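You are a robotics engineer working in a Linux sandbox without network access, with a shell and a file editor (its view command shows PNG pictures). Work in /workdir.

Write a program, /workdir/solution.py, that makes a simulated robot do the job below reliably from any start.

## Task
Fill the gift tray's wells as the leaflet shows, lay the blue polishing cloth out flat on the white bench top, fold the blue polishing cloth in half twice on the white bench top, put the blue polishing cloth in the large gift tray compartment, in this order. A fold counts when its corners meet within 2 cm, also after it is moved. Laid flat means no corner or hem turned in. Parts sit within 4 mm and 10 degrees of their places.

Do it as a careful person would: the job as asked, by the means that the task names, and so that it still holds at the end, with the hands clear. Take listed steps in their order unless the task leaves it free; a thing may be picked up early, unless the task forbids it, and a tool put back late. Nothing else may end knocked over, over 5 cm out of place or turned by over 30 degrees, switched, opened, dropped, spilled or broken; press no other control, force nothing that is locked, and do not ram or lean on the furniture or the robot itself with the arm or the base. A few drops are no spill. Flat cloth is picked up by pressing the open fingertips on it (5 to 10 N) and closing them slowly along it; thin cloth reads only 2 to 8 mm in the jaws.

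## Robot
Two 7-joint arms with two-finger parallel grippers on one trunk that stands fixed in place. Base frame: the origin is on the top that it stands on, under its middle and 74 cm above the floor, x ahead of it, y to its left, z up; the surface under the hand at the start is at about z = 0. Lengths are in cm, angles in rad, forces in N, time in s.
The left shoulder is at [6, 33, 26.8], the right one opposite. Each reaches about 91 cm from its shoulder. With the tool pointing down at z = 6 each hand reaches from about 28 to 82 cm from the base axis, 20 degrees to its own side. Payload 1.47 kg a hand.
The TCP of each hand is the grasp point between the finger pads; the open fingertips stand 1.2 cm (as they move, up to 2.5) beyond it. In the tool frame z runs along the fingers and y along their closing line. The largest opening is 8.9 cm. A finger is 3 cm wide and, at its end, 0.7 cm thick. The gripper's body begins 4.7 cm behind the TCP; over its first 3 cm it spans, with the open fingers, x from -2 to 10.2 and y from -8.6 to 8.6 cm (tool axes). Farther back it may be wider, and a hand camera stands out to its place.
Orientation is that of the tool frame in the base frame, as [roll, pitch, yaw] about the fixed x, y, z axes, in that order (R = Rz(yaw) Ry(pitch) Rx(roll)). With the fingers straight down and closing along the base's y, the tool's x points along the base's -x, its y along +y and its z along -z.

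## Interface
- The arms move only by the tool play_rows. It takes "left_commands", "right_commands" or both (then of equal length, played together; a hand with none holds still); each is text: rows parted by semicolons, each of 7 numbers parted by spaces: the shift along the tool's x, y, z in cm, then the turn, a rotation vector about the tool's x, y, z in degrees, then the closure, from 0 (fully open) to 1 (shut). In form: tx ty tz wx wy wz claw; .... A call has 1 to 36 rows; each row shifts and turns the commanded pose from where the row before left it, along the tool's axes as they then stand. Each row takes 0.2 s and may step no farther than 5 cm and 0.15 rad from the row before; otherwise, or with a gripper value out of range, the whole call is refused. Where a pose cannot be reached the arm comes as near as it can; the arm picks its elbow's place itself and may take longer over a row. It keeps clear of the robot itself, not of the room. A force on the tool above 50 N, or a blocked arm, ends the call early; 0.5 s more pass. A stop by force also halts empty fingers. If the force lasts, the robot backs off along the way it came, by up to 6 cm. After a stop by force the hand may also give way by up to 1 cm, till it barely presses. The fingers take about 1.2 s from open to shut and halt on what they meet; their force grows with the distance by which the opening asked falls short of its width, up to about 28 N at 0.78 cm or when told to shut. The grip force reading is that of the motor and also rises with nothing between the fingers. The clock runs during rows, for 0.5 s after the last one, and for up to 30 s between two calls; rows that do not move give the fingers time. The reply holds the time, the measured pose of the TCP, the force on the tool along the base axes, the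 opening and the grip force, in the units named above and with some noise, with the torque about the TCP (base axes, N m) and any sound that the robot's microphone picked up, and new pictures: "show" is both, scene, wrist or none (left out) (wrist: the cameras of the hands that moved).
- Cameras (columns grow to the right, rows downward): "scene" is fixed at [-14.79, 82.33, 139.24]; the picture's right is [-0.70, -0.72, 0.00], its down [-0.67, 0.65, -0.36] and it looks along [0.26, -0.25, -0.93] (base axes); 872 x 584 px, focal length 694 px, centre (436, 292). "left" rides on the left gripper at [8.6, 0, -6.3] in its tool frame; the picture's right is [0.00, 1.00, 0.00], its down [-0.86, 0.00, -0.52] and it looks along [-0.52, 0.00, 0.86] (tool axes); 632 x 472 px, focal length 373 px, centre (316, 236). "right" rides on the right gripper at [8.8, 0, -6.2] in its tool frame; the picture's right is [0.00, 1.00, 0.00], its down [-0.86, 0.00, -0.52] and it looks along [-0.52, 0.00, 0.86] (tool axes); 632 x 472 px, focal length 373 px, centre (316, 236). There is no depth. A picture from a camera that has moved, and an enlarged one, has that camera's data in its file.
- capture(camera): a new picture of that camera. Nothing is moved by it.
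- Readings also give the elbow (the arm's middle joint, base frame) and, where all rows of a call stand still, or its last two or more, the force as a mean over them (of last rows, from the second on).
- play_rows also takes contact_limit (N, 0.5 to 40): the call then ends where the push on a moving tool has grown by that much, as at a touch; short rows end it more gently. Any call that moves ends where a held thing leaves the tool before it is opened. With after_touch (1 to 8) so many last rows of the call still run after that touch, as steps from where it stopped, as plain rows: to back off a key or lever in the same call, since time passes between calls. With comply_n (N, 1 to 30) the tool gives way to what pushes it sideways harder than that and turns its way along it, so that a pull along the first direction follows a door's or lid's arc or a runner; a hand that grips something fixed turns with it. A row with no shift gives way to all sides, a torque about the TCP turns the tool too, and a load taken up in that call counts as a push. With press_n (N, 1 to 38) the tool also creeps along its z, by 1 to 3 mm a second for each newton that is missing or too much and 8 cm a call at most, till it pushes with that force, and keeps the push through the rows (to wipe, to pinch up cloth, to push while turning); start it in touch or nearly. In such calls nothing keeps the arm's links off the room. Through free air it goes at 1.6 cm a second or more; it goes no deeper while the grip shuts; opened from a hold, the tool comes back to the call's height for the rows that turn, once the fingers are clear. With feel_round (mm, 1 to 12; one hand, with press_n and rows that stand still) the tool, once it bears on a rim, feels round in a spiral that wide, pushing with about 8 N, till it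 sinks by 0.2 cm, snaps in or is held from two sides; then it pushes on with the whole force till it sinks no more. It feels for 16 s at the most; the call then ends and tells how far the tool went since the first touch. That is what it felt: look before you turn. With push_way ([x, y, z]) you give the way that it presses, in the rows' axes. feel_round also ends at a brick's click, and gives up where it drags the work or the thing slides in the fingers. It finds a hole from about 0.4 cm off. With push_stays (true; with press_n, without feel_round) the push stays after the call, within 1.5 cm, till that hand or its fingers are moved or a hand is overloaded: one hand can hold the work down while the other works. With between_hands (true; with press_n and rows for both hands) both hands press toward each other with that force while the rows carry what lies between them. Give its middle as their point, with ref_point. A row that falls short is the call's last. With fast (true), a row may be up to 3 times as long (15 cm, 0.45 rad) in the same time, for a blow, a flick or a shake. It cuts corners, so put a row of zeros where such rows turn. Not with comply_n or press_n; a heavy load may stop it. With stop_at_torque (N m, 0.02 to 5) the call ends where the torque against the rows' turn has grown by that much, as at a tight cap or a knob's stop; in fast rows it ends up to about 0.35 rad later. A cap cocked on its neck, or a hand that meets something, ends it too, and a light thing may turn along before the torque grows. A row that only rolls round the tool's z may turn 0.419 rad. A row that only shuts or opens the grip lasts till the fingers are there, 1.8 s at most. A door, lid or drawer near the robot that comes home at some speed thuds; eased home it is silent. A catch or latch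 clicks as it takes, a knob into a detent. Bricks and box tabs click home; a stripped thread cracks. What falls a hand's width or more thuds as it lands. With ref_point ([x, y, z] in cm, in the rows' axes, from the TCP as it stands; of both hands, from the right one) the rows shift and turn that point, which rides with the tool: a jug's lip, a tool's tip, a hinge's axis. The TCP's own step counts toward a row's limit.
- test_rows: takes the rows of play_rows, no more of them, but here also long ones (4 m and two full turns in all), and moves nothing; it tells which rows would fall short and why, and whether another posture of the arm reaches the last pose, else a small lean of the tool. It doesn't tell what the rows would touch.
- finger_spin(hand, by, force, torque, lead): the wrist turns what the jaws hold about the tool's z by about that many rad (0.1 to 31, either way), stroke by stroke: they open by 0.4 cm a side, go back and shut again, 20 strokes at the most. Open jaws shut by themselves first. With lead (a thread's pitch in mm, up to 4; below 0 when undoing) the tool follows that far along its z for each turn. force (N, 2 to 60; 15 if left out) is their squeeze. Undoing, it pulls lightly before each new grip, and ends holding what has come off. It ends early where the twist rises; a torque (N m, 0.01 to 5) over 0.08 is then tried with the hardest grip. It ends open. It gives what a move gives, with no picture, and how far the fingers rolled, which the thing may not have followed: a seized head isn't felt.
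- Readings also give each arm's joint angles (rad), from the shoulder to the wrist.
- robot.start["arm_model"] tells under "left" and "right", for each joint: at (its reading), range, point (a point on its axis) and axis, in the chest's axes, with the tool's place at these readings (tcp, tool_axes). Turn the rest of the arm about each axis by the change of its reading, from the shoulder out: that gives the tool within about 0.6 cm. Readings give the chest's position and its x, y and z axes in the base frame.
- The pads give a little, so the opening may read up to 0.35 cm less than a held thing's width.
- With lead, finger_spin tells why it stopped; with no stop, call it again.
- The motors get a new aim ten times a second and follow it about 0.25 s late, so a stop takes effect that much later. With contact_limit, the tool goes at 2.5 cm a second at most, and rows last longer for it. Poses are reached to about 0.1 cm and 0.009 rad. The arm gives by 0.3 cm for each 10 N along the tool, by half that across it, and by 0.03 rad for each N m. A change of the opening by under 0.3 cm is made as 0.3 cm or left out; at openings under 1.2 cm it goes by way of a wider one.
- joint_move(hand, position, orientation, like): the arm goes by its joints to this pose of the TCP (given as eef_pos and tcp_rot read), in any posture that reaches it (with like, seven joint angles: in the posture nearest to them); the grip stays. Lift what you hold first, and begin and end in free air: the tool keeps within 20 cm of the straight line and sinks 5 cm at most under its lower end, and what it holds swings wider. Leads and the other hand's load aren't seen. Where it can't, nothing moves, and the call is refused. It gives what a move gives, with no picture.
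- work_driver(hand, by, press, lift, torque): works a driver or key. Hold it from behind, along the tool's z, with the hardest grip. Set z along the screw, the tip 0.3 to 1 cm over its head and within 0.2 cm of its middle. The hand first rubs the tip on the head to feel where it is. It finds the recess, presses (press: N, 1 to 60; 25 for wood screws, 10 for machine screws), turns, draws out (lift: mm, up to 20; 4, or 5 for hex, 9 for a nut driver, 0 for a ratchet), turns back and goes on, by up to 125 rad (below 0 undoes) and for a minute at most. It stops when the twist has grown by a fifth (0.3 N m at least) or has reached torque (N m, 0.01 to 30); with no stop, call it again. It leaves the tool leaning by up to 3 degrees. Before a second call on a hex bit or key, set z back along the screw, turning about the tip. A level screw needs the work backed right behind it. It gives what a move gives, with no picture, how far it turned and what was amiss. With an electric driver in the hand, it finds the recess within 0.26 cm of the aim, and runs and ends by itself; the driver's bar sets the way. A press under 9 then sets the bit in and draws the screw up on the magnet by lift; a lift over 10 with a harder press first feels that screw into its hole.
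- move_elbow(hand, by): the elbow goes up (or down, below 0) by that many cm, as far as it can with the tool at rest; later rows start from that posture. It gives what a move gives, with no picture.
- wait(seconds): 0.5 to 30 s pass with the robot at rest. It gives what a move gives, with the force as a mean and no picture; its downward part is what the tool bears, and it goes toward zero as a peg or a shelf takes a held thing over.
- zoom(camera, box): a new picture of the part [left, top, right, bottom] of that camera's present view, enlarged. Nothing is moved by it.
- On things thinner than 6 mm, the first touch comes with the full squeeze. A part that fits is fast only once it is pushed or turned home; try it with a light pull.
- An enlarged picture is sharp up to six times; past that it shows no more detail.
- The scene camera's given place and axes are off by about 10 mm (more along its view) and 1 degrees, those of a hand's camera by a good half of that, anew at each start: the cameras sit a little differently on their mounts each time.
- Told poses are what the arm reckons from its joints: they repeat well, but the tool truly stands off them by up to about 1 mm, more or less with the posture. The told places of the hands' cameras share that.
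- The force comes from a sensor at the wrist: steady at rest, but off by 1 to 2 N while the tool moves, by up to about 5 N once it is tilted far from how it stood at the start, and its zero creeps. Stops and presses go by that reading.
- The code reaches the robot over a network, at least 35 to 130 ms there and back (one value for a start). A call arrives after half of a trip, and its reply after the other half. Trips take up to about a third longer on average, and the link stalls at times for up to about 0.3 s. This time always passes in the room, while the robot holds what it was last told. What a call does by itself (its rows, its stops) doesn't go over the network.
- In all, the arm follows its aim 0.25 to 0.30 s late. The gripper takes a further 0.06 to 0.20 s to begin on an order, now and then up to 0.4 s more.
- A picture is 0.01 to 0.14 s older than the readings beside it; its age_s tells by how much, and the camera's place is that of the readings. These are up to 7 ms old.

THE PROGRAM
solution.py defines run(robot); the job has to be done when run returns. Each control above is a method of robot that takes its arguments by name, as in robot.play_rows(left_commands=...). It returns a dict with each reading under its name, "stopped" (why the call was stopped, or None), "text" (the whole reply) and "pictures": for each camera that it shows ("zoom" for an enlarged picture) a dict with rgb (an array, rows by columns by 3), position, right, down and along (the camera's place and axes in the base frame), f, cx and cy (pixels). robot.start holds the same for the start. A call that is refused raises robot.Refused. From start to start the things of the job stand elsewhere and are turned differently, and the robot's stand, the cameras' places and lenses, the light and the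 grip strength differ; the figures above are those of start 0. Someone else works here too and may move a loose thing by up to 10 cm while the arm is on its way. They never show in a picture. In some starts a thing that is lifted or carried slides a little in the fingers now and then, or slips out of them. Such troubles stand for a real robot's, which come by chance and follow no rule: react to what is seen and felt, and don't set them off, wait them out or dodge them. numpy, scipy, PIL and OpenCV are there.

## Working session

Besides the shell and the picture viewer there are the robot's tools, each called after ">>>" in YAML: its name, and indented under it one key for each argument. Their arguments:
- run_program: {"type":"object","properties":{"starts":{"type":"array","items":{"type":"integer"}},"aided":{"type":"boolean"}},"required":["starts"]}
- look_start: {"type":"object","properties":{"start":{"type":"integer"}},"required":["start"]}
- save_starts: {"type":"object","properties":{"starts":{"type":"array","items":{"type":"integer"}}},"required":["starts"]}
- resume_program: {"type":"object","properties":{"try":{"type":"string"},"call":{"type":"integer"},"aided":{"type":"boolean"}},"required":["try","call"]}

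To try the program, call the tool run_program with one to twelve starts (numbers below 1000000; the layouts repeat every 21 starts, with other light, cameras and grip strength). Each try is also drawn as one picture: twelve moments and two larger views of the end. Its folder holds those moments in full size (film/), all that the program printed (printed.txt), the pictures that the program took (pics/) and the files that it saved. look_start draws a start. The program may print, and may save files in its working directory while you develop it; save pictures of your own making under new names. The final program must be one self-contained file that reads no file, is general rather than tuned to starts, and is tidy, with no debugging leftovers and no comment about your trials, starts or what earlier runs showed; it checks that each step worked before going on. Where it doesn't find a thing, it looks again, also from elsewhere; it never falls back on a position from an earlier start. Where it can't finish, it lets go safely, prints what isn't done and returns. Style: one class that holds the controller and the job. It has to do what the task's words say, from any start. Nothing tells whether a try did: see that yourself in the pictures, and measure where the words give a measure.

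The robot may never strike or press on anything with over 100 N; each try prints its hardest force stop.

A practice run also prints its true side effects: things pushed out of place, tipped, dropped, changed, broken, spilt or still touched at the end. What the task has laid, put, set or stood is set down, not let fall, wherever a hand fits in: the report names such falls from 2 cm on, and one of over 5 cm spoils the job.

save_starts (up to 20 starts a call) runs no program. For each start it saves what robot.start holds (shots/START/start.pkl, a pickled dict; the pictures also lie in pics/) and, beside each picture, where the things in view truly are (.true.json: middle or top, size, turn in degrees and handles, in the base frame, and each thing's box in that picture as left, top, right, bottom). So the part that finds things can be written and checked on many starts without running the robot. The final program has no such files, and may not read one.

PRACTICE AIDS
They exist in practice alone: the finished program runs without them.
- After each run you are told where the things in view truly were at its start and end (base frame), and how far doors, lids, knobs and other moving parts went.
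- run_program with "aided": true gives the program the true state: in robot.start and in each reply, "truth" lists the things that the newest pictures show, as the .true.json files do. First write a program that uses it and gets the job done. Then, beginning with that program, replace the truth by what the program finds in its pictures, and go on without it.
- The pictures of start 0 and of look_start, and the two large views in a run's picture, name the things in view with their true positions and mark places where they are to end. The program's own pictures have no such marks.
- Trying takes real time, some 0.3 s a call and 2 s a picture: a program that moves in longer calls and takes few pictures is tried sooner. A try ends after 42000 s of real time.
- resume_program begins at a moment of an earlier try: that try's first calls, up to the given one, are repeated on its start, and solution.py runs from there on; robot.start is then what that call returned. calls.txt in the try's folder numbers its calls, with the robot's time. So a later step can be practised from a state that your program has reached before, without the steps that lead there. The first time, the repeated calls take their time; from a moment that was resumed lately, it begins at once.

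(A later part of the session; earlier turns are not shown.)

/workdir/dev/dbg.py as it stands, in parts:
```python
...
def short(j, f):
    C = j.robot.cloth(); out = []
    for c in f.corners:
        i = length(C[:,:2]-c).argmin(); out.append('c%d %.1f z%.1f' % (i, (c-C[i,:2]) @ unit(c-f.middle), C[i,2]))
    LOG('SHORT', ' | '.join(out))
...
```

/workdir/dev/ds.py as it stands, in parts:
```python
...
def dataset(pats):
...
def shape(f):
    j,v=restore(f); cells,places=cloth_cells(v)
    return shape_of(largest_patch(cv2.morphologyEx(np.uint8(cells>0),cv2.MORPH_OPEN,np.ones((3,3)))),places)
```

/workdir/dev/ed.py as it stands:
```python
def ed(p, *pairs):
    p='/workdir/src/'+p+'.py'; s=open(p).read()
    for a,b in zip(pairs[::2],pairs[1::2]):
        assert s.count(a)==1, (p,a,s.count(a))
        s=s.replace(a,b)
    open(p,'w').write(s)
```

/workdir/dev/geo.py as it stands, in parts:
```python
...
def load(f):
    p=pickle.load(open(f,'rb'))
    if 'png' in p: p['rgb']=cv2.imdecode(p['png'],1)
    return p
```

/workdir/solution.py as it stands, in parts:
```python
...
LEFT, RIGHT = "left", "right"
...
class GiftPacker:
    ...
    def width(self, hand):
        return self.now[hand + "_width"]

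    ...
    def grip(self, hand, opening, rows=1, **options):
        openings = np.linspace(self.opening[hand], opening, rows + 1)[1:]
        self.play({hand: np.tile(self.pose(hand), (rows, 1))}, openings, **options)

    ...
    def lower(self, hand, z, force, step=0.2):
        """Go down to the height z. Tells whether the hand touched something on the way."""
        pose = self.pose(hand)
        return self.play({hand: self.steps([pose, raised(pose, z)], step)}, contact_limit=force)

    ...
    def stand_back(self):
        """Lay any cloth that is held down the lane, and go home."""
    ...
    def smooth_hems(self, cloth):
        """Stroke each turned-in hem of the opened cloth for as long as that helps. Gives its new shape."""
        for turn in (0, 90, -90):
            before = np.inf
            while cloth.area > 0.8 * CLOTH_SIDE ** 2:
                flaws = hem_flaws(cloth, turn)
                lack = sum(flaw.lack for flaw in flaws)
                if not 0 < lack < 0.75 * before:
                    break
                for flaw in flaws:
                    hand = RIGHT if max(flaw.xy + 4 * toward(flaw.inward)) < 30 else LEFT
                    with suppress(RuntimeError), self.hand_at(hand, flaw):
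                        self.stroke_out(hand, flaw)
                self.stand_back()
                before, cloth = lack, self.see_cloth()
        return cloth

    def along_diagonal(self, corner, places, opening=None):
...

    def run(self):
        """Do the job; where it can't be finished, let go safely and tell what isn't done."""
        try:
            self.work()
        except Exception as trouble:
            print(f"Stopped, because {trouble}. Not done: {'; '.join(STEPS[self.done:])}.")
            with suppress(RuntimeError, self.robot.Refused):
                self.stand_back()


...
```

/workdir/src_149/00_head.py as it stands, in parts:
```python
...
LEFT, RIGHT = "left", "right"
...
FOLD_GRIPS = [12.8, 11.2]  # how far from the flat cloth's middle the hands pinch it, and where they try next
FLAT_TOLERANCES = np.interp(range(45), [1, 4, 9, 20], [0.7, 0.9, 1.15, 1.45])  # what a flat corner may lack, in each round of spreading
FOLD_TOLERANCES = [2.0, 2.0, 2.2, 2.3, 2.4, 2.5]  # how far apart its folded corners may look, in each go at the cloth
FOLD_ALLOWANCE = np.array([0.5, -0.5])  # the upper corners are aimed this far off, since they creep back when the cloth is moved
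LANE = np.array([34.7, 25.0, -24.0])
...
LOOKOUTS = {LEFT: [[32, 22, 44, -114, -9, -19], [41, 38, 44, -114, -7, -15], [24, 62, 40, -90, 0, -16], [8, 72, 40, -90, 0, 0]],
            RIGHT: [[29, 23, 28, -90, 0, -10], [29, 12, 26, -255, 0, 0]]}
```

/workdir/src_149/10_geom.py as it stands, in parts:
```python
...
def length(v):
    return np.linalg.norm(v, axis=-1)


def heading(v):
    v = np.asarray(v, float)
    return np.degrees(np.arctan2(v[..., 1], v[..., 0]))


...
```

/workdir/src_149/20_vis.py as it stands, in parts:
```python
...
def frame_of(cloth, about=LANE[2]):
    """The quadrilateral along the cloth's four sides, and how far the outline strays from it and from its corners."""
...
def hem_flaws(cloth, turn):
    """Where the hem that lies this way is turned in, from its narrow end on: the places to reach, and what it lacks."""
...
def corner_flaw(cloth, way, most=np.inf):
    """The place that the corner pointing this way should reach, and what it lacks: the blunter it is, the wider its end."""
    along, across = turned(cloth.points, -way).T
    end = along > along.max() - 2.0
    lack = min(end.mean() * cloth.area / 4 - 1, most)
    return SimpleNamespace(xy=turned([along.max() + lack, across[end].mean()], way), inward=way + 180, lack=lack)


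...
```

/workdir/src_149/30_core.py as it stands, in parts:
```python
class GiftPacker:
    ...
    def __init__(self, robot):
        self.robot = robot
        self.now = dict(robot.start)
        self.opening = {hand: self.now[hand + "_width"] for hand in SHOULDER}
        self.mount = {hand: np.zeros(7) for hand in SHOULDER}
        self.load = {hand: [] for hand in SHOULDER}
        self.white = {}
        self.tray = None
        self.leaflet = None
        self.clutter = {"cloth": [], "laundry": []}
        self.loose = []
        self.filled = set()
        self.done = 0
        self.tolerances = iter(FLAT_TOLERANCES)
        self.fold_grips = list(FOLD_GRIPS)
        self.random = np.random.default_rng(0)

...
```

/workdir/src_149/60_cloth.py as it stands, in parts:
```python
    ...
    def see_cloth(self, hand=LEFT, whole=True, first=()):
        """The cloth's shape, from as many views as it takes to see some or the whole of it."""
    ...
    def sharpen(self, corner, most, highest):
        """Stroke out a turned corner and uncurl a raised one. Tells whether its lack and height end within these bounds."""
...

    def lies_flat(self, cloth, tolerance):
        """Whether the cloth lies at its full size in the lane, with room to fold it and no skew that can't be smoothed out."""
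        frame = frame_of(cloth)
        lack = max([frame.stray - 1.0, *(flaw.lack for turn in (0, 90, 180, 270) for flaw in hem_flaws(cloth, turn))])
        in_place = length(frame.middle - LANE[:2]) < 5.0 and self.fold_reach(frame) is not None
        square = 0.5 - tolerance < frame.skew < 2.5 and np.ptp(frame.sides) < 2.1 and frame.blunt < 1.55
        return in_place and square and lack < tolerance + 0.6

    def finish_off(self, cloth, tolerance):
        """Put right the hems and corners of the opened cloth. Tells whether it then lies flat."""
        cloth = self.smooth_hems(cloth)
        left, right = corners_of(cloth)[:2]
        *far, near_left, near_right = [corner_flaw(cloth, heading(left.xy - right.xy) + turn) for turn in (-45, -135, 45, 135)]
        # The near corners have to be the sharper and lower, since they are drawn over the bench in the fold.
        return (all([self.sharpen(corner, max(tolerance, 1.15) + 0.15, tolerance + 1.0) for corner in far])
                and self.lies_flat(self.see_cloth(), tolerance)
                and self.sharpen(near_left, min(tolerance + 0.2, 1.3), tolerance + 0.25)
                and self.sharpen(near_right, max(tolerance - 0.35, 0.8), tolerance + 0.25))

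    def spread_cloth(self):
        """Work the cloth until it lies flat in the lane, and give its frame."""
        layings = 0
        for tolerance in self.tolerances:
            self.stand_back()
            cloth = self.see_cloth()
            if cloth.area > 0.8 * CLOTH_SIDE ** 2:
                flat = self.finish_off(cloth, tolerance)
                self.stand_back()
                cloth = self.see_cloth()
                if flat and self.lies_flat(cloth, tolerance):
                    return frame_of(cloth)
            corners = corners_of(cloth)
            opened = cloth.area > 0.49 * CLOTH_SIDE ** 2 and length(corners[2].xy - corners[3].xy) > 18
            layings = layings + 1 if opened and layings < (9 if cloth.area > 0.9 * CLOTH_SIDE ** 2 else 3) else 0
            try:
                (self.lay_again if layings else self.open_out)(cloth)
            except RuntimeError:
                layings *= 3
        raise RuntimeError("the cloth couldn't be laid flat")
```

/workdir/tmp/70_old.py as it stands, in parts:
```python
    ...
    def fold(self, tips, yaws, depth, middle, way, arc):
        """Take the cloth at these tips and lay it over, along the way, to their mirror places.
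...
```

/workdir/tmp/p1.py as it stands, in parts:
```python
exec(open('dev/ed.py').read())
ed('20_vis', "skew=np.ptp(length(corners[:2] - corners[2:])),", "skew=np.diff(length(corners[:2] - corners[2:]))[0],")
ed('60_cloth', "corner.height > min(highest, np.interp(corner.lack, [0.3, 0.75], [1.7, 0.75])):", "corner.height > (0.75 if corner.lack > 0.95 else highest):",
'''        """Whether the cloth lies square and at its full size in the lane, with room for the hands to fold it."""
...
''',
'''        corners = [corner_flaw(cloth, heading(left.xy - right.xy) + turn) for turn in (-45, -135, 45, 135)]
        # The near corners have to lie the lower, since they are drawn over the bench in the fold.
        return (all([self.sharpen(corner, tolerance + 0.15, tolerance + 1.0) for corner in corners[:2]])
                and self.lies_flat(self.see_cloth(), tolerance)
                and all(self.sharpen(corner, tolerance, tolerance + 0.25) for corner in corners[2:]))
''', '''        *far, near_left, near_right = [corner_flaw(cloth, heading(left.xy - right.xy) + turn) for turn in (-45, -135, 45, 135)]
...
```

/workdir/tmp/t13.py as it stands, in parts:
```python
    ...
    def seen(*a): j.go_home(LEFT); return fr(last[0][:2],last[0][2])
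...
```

```bash
cd /workdir && cat > tmp/t47.py <<'EOF'
exec(open('/workdir/dev/ds.py').read())
from multiprocessing import Pool
def one(p):
    try:
        c=shape(p); fr=frame_of(c)
        C=np.array([t for t in load(p)['truth'] if 'polishing' in t['name']][0]['own_corners']); par='hs'[length(C[:,:2]-fr.corners[2]).argmin()%2]
        lack=max([fr.stray-1,*(x.lack for t in (0,90,180,270) for x in hem_flaws(c,t))])
        return p,par,fr.skew,lack,fr.blunt,np.ptp(fr.sides),*(fr.middle-LANE[:2]),*fr.sides
    except Exception as e: return None
P=[]
for f in sorted(glob.glob('runs/1[2-4]?_*/log.txt')):
    for l in open(f):
        if ' cap ' in l and 'finish_off>see_cloth' in l: P.append(f[:-7]+'c%03d.pkl'%int(l.split()[0][1:]))
with Pool(8) as pool: R=[r for r in pool.map(one,P) if r]
import pickle; pickle.dump(R,open('tmp/k.pkl','wb'))
for par in 'sh':
    print(par,' '.join('%.1f'%k for k in sorted(r[2] for r in R if r[1]==par and r[3]<1.6 and r[4]<1.55 and r[5]<2.1)))
    A=np.array([r[6:] for r in R if r[1]==par and r[3]<1.6 and r[4]<1.55 and r[5]<2.1]); print(A.mean(0).round(2),A.std(0).round(2))
EOF
python3 tmp/t47.py; nproc
```

```text
s -0.3 -0.1 -0.1 0.0 0.3 0.3 0.4 0.5 0.5 0.5 0.5 0.6 0.7 0.7 0.7 0.7 0.8 0.8 0.8 0.9 1.0 1.0 1.0 1.1 1.1 1.1 1.1 1.2 1.2 1.2 1.2 1.3 1.3 1.3 1.4 1.4 1.4 1.4 1.5 1.5 1.5 1.6 1.7 1.7 1.7 1.8 1.8 1.9 2.0 2.3 2.3 2.4 2.4
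[ 0.33  0.35 28.72 28.55 28.9  28.74] [1.46 1.28 0.4  0.49 0.54 0.45]
h -1.8 -1.8 -1.7 -1.4 -1.4 -1.2 -1.2 -1.1 -1.1 -1.1 -1.1 -1.0 -0.9 -0.8 -0.8 -0.8 -0.7 -0.7 -0.6 -0.6 -0.4 -0.4 -0.4 -0.4 -0.4 -0.4 -0.2 -0.2 -0.2 -0.0 0.2 0.3
[-0.18 -0.23 28.93 28.69 28.97 28.75] [1.12 1.09 0.25 0.44 0.31 0.45]
2
```

```bash
cd /workdir && cat > tmp/t48.py <<'EOF'
exec(open('/workdir/dev/ds.py').read())
np.set_printoptions(precision=1,floatmode='fixed',sign=' ')
rows=[]
for r in dataset(['1[2-4]?_*']):
    if not hasattr(r,'laid'): continue
    n=int(r.flat_f.split('/c')[-1][:-4]); seen={}
    for l in open(r.flat_f.rsplit('/',1)[0]+'/log.txt'):
        if l.startswith('#') and int(l.split()[0][1:])>n: break
        if l.startswith('CORNER'): w=l.split(); seen[w[1]]=(float(w[3]),float(w[5]))
    for i,j,key in [(0,1,'-135'),(3,2,'135')]:
        if key in seen: rows.append((r.flat[i,2],r.name,r.par[i],'NR' if i==0 else 'NL',seen[key],r.short[i],length((r.laid[i]-r.laid[j])[:2])))
for x in sorted(rows,reverse=True):
    if x[0]>0.7 or x[6]>2.2 or x[4][0]>0.75: print('z%.1f %s %s %s %s short %.1f off %.1f'%x)
print(len(rows))
EOF
python3 tmp/t48.py
```

```text
z1.5 149_145 s NR (0.55, 1.0) short 0.6 off 8.5
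z1.3 147_128 h NR (0.45, 0.8) short 0.0 off 0.2
z1.2 136_102 h NR (0.3, 0.8) short 0.3 off 1.1
z1.1 147_124 s NL (0.56, 1.0) short 0.7 off 2.0
z1.0 147_130 h NL (-0.27, 0.7) short -0.0 off 1.0
z1.0 146_114 h NR (0.05, 0.8) short 0.4 off 0.9
z1.0 136_107 h NL (0.18, 0.7) short -0.1 off 1.0
z0.9 147_130 s NR (1.02, 0.2) short 1.2 off 1.8
z0.9 146_121 h NL (0.04, 0.6) short 0.2 off 1.0
z0.9 146_119 s NL (0.21, 0.8) short 0.1 off 0.1
z0.9 146_119 h NL (0.41, 0.6) short 0.5 off 1.1
z0.9 136_105 s NR (0.67, 0.5) short 0.3 off 0.5
z0.8 147_128 s NL (0.58, 0.5) short 0.6 off 0.2
z0.8 146_119 h NR (0.15, 0.6) short -0.3 off 0.5
z0.8 146_114 s NR (0.07, 0.9) short -0.0 off 2.0
z0.7 136_104 s NL (0.52, 0.6) short -0.1 off 4.0
z0.6 147_124 s NR (0.83, 0.3) short 0.7 off 1.2
z0.5 147_125 h NR (0.27, 0.3) short 0.0 off 3.2
z0.1 149_145 h NL (0.7, 0.6) short 1.4 off 3.1
z0.1 149_140 s NL (1.1, 0.3) short 2.1 off 2.3
z0.1 149_139 h NL (0.8, -0.1) short 0.7 off 0.8
z0.1 147_133 h NR (0.21, -0.0) short -0.2 off 2.9
z0.1 147_124 h NR (-0.06, 0.5) short 0.1 off 3.2
z0.1 146_120 h NR (0.28, -0.1) short -0.4 off 2.3
z0.1 146_118 s NR (0.72, 0.4) short 2.4 off 2.7
z0.1 146_118 h NL (0.13, -0.1) short 0.7 off 3.3
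z0.1 136_104 h NR (0.52, 0.0) short 0.1 off 2.5
112
```

```bash
cd /workdir && cat > tmp/p2.py <<'EOF'
exec(open('dev/ed.py').read())
ed('00_head', '''FLAT_TOLERANCES = np.interp(range(45), [1, 4, 9, 20], [0.7, 0.9, 1.15, 1.45])  # what a flat corner may lack, in each round of spreading
''', '', '''            RIGHT: [[29, 23, 28, -90, 0, -10], [29, 12, 26, -255, 0, 0]]}
''', '''            RIGHT: [[29, 23, 28, -90, 0, -10], [29, 12, 26, -255, 0, 0]]}

# The flat cloth's limits, eased from round to round as handling creases it: what a hem may lack, what the far
# and the near corners may lack and how high they may rise, and the least skew, since only one sense can be smoothed out.
# The near corners have to be the sharper and lower, since they are drawn over the bench in the fold.
FLAT_LIMITS = [SimpleNamespace(**{name: np.interp(rounds, [1, 4, 9, 20], limits) for name, limits in [
    ("hem", [1.3, 1.5, 1.75, 2.05]),
    ("far", [1.3, 1.3, 1.3, 1.6]), ("far_rise", [1.7, 1.9, 2.15, 2.45]),
    ("near", [0.8, 0.8, 0.85, 1.15]), ("near_rise", [0.9, 0.9, 1.0, 1.5]),
    ("skew", [0.25, 0.25, 0.1, -0.7])]}) for rounds in range(45)]
''')
ed('30_core', "self.tolerances = iter(FLAT_TOLERANCES)", "self.flat_limits = iter(FLAT_LIMITS)")
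ed('60_cloth', "def lies_flat(self, cloth, tolerance):", "def lies_flat(self, cloth, limits):",
"0.5 - tolerance < frame.skew", "limits.skew < frame.skew", "lack < tolerance + 0.6", "lack < limits.hem",
"def finish_off(self, cloth, tolerance):", "def finish_off(self, cloth, limits):",
'''        *far, near_left, near_right = [corner_flaw(cloth, heading(left.xy - right.xy) + turn) for turn in (-45, -135, 45, 135)]
        # The near corners have to be the sharper and lower, since they are drawn over the bench in the fold.
        return (all([self.sharpen(corner, max(tolerance, 1.15) + 0.15, tolerance + 1.0) for corner in far])
                and self.lies_flat(self.see_cloth(), tolerance)
                and self.sharpen(near_left, min(tolerance + 0.2, 1.3), tolerance + 0.25)
                and self.sharpen(near_right, max(tolerance - 0.35, 0.8), tolerance + 0.25))
''', '''        corners = [corner_flaw(cloth, heading(left.xy - right.xy) + turn) for turn in (-45, -135, 45, 135)]
        return (all([self.sharpen(corner, limits.far, limits.far_rise) for corner in corners[:2]])
                and self.lies_flat(self.see_cloth(), limits)
                and all(self.sharpen(corner, limits.near, limits.near_rise) for corner in corners[2:]))
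''', "for tolerance in self.tolerances:", "for limits in self.flat_limits:", "self.finish_off(cloth, tolerance)", "self.finish_off(cloth, limits)",
"self.lies_flat(cloth, tolerance)", "self.lies_flat(cloth, limits)")
EOF
python3 tmp/p2.py; grep -n "olerance" src/*.py; cat src/10_geom.py; sed -n '1,225p' src/20_vis.py
```

```text
src/70_fold.py:93:    def fold_across(self, strip, tolerance):
src/70_fold.py:107:        if length(tips - tips[:, None]).max() > tolerance:
src/80_job.py:4:    def pack_cloth(self, tolerance):
src/80_job.py:12:        frame = self.fold_across(self.see_folded(1, LANE[2] - 90), tolerance)
src/80_job.py:27:        for tolerance in FOLD_TOLERANCES[:-1]:
src/80_job.py:29:                return self.pack_cloth(tolerance)


def unit(v):
    v = np.asarray(v, float)
    return v / np.maximum(np.linalg.norm(v, axis=-1, keepdims=True), 1e-9)


def length(v):
    return np.linalg.norm(v, axis=-1)


def heading(v):
    v = np.asarray(v, float)
    return np.degrees(np.arctan2(v[..., 1], v[..., 0]))


def toward(angle):
    return np.stack([np.cos(np.radians(angle)), np.sin(np.radians(angle))], -1)


def wrap(angle, period=360.0):
    return (angle + period / 2) % period - period / 2


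def turned(points, angle):
    return np.asarray(points, float) @ np.array([toward(angle), toward(angle + 90)])


def pose_at(xy, z, yaw, lean=(0.0, 0.0)):
    return np.array([xy[0], xy[1], z, yaw, lean[0], lean[1]], float)


def raised(pose, z):
    return pose_at(pose, z, pose[3], pose[4:])


def axes_of(poses):
    """The tool's axes (as columns) for one pose or an array of them."""
    poses = np.asarray(poses, float)
    zero = np.zeros_like(poses[..., 0])
    lean = Rotation.from_rotvec(np.stack([-poses[..., 5], poses[..., 4], zero], -1), degrees=True)
    spin = Rotation.from_rotvec(np.stack([zero, zero, poses[..., 3]], -1), degrees=True)
    return (lean * spin).as_matrix() * [-1.0, 1.0, -1.0]


def pose_of(position, axes):
    up = -axes[:, 2]
    lean = unit(up[:2]) * np.degrees(np.arctan2(length(up[:2]), up[2]))
    spin = axes_of(pose_at(position, 0, 0, lean)).T @ axes
    return pose_at(position, position[2], -heading(spin[:, 0]), lean)


def fingertip(width):
    """How far the fingertips stand beyond the TCP at this opening."""
    return np.sqrt(5.5 ** 2 - (width / 2 - 0.8) ** 2) - 2.94


def tip_pose(xy, z, yaw, lean=(0.0, 0.0), width=0.2):
    """The pose that has the middle of the fingertips at this place."""
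    pose = pose_at(xy, z, yaw, lean)
    pose[:3] -= fingertip(width) * axes_of(pose)[:, 2]
    return pose


def shifted(pose, xy=(0.0, 0.0), z=0.0):
    return pose + pose_at(xy, z, 0.0)


def box_distance(points, low, high):
    """Signed distance to an axis-parallel box."""
    beyond = np.maximum(np.asarray(low) - points, points - np.asarray(high))
    return length(np.maximum(beyond, 0)) + np.minimum(beyond.max(-1), 0)


def link_frames(hand, joints):
    """The origin and the axes of each link and, last, of the tool."""
    origin, frame = SHOULDER[hand], np.eye(3)
    origins, frames = [], []
    for index, (offset, angle) in enumerate(zip(LINKS, np.r_[joints * JOINT_SENSE[hand], np.pi])):
        c, s = np.cos(angle), np.sin(angle)
        origin = origin + frame @ offset
        frame = frame @ ([[c, 0, s], [0, 1, 0], [-s, 0, c]] if index in (1, 3, 5) else [[c, -s, 0], [s, c, 0], [0, 0, 1]])
        origins.append(origin)
        frames.append(frame)
    return np.array(origins), np.array(frames)


def sweep(hand, joints, poses, width, load):
    """Foresee the arm on its way through the poses, turning its joints as little as it can.

    Gives the spheres that cover it at each pose, and how much room its joints have left.
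    """
    tip, half = fingertip(width), width / 2
    spheres = ARM_SPHERES + load
    for side in (-1, 1):
        spheres += [[7, x, side * (half + 0.3), tip - 0.5, 0.5] for x in (-1.1, 0, 1.1)]
        spheres += [[7, x, side * (half + 0.5), tip - 2.2, 0.8] for x in (-0.8, 0.8)]
        spheres += [[7, 0, side * (half + 0.9), tip - 4.4, 1.6], [7, 0, side * (half + 2.2), tip - 7, 2.0]]
    spheres = np.array(spheres) * [1, 1, JOINT_SENSE[hand][0], 1, 1]
    link = spheres[:, 0].astype(int)
    joints = np.array(joints)
    origins, frames = link_frames(hand, joints)
    centres, room = [], []
    for pose, axes in zip(poses, axes_of(poses)):
        for _ in range(4):
            hinges = frames[range(7), :, [2, 1, 2, 1, 2, 1, 2]] * JOINT_SENSE[hand][:, None]
            jacobian = np.c_[np.cross(hinges, origins[7] - origins[:7]), 20 * hinges].T
            error = np.r_[pose[:3] - origins[7], 10 * np.cross(frames[7].T, axes.T).sum(0)]
            joints += jacobian.T @ np.linalg.solve(jacobian @ jacobian.T + 0.5 * np.eye(6), error)
            origins, frames = link_frames(hand, joints)
            short = length(pose[:3] - origins[7])
            if short < 0.2:
                break
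        centres.append(origins[link] + np.einsum("nij,nj->ni", frames[link], spheres[:, 1:4]))
        room.append(-short if short > 0.5 else 12 * min(*(joints - JOINT_RANGE[0]), *(JOINT_RANGE[1] - joints)))
    return SimpleNamespace(centres=np.array(centres), radii=spheres[:, 4], room=np.array(room), joints=joints)


def lean_to_reach(xy):
    """How the left wrist has to lean outward for the fingers to reach a place near the arm's own foot."""
    out = xy - SHOULDER[LEFT][:2]
    return np.interp(length(out), [13, 24], [28, 0]) * unit(out)


def in_lane(along, across=0.0):
    return LANE[:2] + turned([along, across], LANE[2])


def contrast(a, b):
    """How far one colour channel outweighs another, damped in the dark."""
    return (a - b) / np.maximum(a + b + 8, 40)


def camera_of(view, mount):
    """A hand camera's origin, axes and focal length, set right by how it sits on its mount."""
    axes = view.axes @ Rotation.from_rotvec(mount[3:6], degrees=True).as_matrix()
    return view.origin + view.axes @ mount[:3], axes, view.focal * (1 + mount[6] / 100)


def to_pixels(view, points):
    origin, axes, focal = camera_of(view, view.mount)
    local = (points - origin) @ axes
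    return view.centre + focal * local[..., :2] / np.maximum(local[..., 2:], 0.1)


def to_level(view, pixels, z, mount=None):
    """Where the pixels' rays pass the height z, or each of several heights."""
    origin, axes, focal = camera_of(view, view.mount if mount is None else mount)
    rays = np.c_[(pixels - view.centre) / focal, np.ones(len(pixels))] @ axes.T
    slopes = rays[:, :2] / np.minimum(rays[:, 2:], -0.05)
    return origin[:2] + np.multiply.outer(z - origin[2], slopes)


def sample(view, image, points):
    """The image's values at a two-dimensional array of points; 0 out of view."""
    pixels = to_pixels(view, points).astype(np.float32) - 0.5
    return cv2.remap(image.astype(np.float32), np.clip(pixels, -9, 9999), None, cv2.INTER_LINEAR)


def under(image, pixels):
    return image[pixels[..., 1].astype(int), pixels[..., 0].astype(int)]


def at_height(xy, z):
    return np.concatenate([xy, np.broadcast_to(z, np.shape(xy)[:-1])[..., None]], -1)


def resampled(polygon, count):
    """Evenly spaced points round a closed polygon."""
    ring = np.vstack([polygon, polygon[:1]])
    along = np.r_[0, np.cumsum(length(np.diff(ring, axis=0)))]
    marks = np.linspace(0, along[-1], count, endpoint=False)
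    return np.stack([np.interp(marks, along, coordinate) for coordinate in ring.T], -1)


def outlines(view, strength, level, convex=False):
    """The outline, in pixels, of each patch that is stronger than the level and wholly in view."""
    fine = np.uint8(cv2.resize(strength, None, fx=3, fy=3) > level)
    for contour in cv2.findContours(fine, cv2.RETR_LIST, cv2.CHAIN_APPROX_NONE)[0]:
        inside = contour.min() > 3 and (contour < np.array(fine.shape[::-1]) - 4).all()
        if inside and cv2.contourArea(contour, oriented=True) < -400:
            yield (resampled((cv2.convexHull(contour) if convex else contour)[:, 0], 48) + 0.5) / 3


def area(points):
    return cv2.contourArea(np.float32(points))


def robust_fit(errors, guess):
    """Least squares that stray points can't pull aside."""
    change = np.zeros(len(guess))
    for scale in (0.5, 0.08):
        fit = least_squares(lambda x: errors(guess + x), change, loss="cauchy", f_scale=scale, max_nfev=40)
        change = fit.x
    return SimpleNamespace(x=guess + change, fun=fit.fun)


def grid(low, high, step):
    return np.stack(np.meshgrid(*map(np.arange, low, high + step / 2, step)), -1).reshape(-1, len(step))


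def best_match(images, points, weights, low, high):
    """The [x, y, heading] at which a thing's weighted points best suit the views' images, and how well."""
    def rated(poses):
        flat = poses[:, None, :2] + points[:, :1] * toward(poses[:, 2:]) + points[:, 1:2] * toward(poses[:, 2:] + 90)
        seen = np.zeros((len(poses), *weights.shape))
        for view, image in images:
            seen += sample(view, image, at_height(flat, points[:, 2]))
        return np.clip(seen, -1, 1).reshape(len(poses), -1) @ weights.ravel() / abs(weights).sum()

    step = np.array([2.5, 2.5, 10.0])
    poses = grid(low, high, step)
    for kept in (20, 10, 3, 3):
        step = step / 2
        poses = (poses[np.argsort(-rated(poses))[:kept], None] + grid(-2 * step, 2 * step, step)).reshape(-1, 3)
    scores = rated(poses)
    return poses[scores > scores.max() - 1e-3].mean(0), scores.max()


def border(corners, shift):
    """Points along a polygon's sides, shifted outward."""
    ends = np.roll(corners, 1, 0)
    normals = unit(turned(ends - corners, 90))
    normals *= np.sign(((corners - corners.mean(0)) * normals).sum(1))[:, None]
    return (np.linspace(corners, ends, 8)[1:-1] + shift * normals).reshape(-1, 2)


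def darkness(view):
    return np.where(view.light < 0.33, 1.0, -1.0) * view.clear


def find_leaflet(views):
    shifts = (-2.2, -0.7, 0.7, 2.2)
    face = np.vstack([border(drawing, shift) for shift in shifts for drawing in LEAFLET_DRAWINGS])
    points = face[:, :1] * [0, 1, 0] + face[:, 1:] * LEAFLET_SLOPE
    weights = np.repeat(-np.sign(shifts), len(points) // len(shifts))
    pose, score = best_match([(view, darkness(view)) for view in views], points, weights, [28, 30, -30], [56, 95, 30])
    return pose if score > 0.5 else None


def find_tray(views):
    """Roughly where the tray is: a dark oblong on the white top, red at the compartment's end."""
    shifts = (-2.5, -0.8, 1.2, 3.0)
    flat = np.vstack([border(TRAY_HALF * [[1, 1], [1, -1], [-1, -1], [-1, 1]], shift) for shift in shifts])
    dark = np.repeat(-np.sign(shifts), len(flat) // len(shifts))
    weights = np.c_[dark, (dark > 0) * np.sign(3.0 - flat[:, 0]) / 2]
    images = [(view, np.dstack([darkness(view), np.sign(view.red - 0.15) * view.clear])) for view in views]
    pose, score = best_match(images, at_height(flat, FOAM_TOP), weights, [8, 40, -90], [45, 95, 90])
    return pose if score > 0.5 else None


def well_sightings(views, tray, wells):
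    """Pair the red floors that the views show with the wells of a tray that lies about there."""
    sightings = []
    for view in views:
        for pixels in outlines(view, view.red, 0.11):
            inside = (pixels + pixels.mean(0)) / 2
            if np.median(under(view.red, inside)) > 0.42 or np.median(under(view.yellow, inside)) > 0.08:
                continue
            light = under(view.light * view.clear, pixels)
            local = turned(to_level(view, pixels, 1.0) - tray[:2], -tray[2])
            for well in wells:
                if length(local.mean(0) - well.xy) < 2.8 and 1.3 < area(local) / well.half ** 2 < 4.2:
                    sightings.append((view, well, pixels[light > 0.55 * np.percentile(light, 85)]))
    return sightings


def well_errors(sightings, tray, mount=None):
    """How far each sighted outline lies from its well's rim or, where that hides nothing, its foot."""
    errors = []
    for view, well, pixels in sightings:
        local = turned(to_level(view, pixels, np.array([TRAY_FLOOR, FOAM_TOP]), mount) - tray[:2], -tray[2]) - well.xy
        errors.append((abs(local).max(-1) if well.kind == "brooch" else length(local)).max(0) - well.half)
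    return np.concatenate(errors)


def part_colour(view, kind):
    """How strongly each pixel has this part's colour, and the strength at which the part begins."""
    if kind in ("brooch", "pot"):
        return view.red - np.maximum(view.yellow, -3 * view.yellow), 0.26
    if kind == "phial":
        return np.minimum(view.blue, 4 * (view.red - view.yellow) + 0.12), 0.14
    return np.minimum(view.yellow, 4 * view.red + 0.15), 0.18


def part_errors(view, part, pixels, xy, floor):
    """How far an outline lies from that of an upright part.

    Its foot, where the colour fades, counts less; over the dark tray the colour bleeds outward.
    """
    bleed = (floor > 0) * 1.7 * length(view.origin - [*xy, 2.0]) / view.focal

    def distance(profile):
        levels = np.linspace(*profile, 12)
        gaps = length(to_level(view, pixels, floor + levels[:, 0]) - xy) - levels[:, 1:]
        return gaps.min(0), levels[gaps.argmin(0), 0]

    errors, z = distance(np.add(part.profile, [0, bleed]))
    errors = errors * np.where((z < 1.0) & (errors < 0), 0.3, 1.0)
    if part.rest:
        rest = distance(part.rest)[0]
        errors = np.where((abs(rest) < abs(errors)) & (abs(errors) > 0.3), rest, errors)
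    return errors


def fit_fallen(sightings, silhouette, xy):
    """Fit a round part's [x, y, z, tilt, heading of its top] to its outlines in several views; it can't sink into the bench."""
    ways = toward(np.arange(0, 360, 15))
    body = np.vstack([at_height(radius * ways, z - 1.5) for z, radius in silhouette])

    def errors(x):
        points = x[:3] + Rotation.from_euler("yz", x[3:]).apply(body)
        gaps = [((to_pixels(view, points) @ ways.T).max(0) - (pixels @ ways.T).max(0)) * length(view.origin - x[:3]) / view.focal
                for view, pixels in sightings]
        return np.r_[np.ravel(gaps), min(x[2] - 0.8, 0)]

    fits = [robust_fit(errors, np.r_[xy, 2.0, tilt, turn]) for tilt in (0.1, 1.5) for turn in range(6)]
    fit = min(fits, key=lambda fit: abs(fit.fun).sum() + 0.3 * abs(fit.x[3]))
    tilt, turn = wrap(np.degrees(fit.x[3:]))
    fit.x[3:] = abs(tilt), turn + 180 * (tilt < 0)
    return fit


def stands_out(view, kind, pixels):
    """Whether a patch is more than a shade within cloth or lining of a like colour."""
    halo = np.clip(1.35 * pixels - 0.35 * pixels.mean(0), 0, 2 * view.centre - 1)
    return np.median(under({"brooch": view.red, "phial": view.blue}.get(kind, view.yellow), halo)) < 0.13


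def brooch_heading(view, xy, floor):
    """The heading at which all four sides of a square meet edges of the brooch's top."""
    angles = np.arange(0.0, 360.0, 0.5)
    out, along = toward(angles)[:, None], toward(angles + 90)[:, None] * np.linspace(-1.5, 1.5, 16)[:, None]
    shades = np.array([sample(view, view.light, at_height(xy + radius * out + along, floor + 2.1)).mean(1)
                       for radius in np.arange(1.55, 2.1, 0.04)])
    edges = np.sqrt(abs(shades[2:] - shades[:-2]).max(0))
    return angles[edges.reshape(4, -1).sum(0).argmax()]


def top_view(view, image, middle, half, z, cell=0.2):
    """The image as seen from straight above at the height z, and the place of each of its cells."""
    marks = np.arange(-half, half, cell)
    places = middle + np.dstack(np.meshgrid(marks, marks))
    return sample(view, image, at_height(places, z)), places


def largest_patch(mask):
    count, labels, stats, _ = cv2.connectedComponentsWithStats(np.uint8(mask))
    return np.uint8(labels == 1 + stats[1:, cv2.CC_STAT_AREA].argmax()) if count > 1 else np.uint8(mask)
```

```bash
cd /workdir && cat > tmp/p3.py <<'EOF'
exec(open('dev/ed.py').read())
ed('80_job', '''    def run(self):
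''', '''    def give_up(self):
        """Set down whatever is held, and take the hands away."""
        if self.load[LEFT]:
            self.lower(LEFT, 2.0, 3, 0.3)
            self.load[LEFT] = []
            self.grip(LEFT, self.width(LEFT) + 1.0)
        self.stand_back()

    def run(self):
''', '''                self.stand_back()


def run''', '''                self.give_up()


def run''')
EOF
python3 tmp/p3.py; cat src/[0-8]*.py > solution.py && python3 -m py_compile solution.py && cat > dev/unused.py <<'EOF'
import ast,re
s=open('/workdir/solution.py').read(); t=ast.parse(s)
names=set()
for n in ast.walk(t):
    if isinstance(n,(ast.FunctionDef,ast.ClassDef)): names.add(n.name)
    if isinstance(n,ast.alias): names.add(n.asname or n.name)
    if isinstance(n,ast.Name) and n.id.isupper(): names.add(n.id)
    if isinstance(n,ast.keyword) and n.arg: pass
print([n for n in names if len(re.findall(r'\b'+n+r'\b',s))<2])
for f in ast.walk(t):
    if isinstance(f,ast.FunctionDef):
        st={n.id for n in ast.walk(f) if isinstance(n,ast.Name) and isinstance(n.ctx,ast.Store)}|{a.arg for a in f.args.args}
        ld={n.id for n in ast.walk(f) if isinstance(n,ast.Name) and isinstance(n.ctx,ast.Load)}
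        if st-ld-{'_','self'}: print(f.name,st-ld)
print(max(map(len,s.split('\n'))),len(s.split('\n')))
EOF
python3 dev/unused.py; python3 -c "import solution as s; print(s.FLAT_LIMITS[0], s.FLAT_LIMITS[30])"; cp -r src src_150; cp solution.py tmp/clean_150.py
```

```text
['__init__']
outlines {'view'}
150 1676
namespace(hem=np.float64(1.3), far=np.float64(1.3), far_rise=np.float64(1.7), near=np.float64(0.8), near_rise=np.float64(0.9), skew=np.float64(0.25)) namespace(hem=np.float64(2.05), far=np.float64(1.6), far_rise=np.float64(2.45), near=np.float64(1.15), near_rise=np.float64(1.5), skew=np.float64(-0.7))
```

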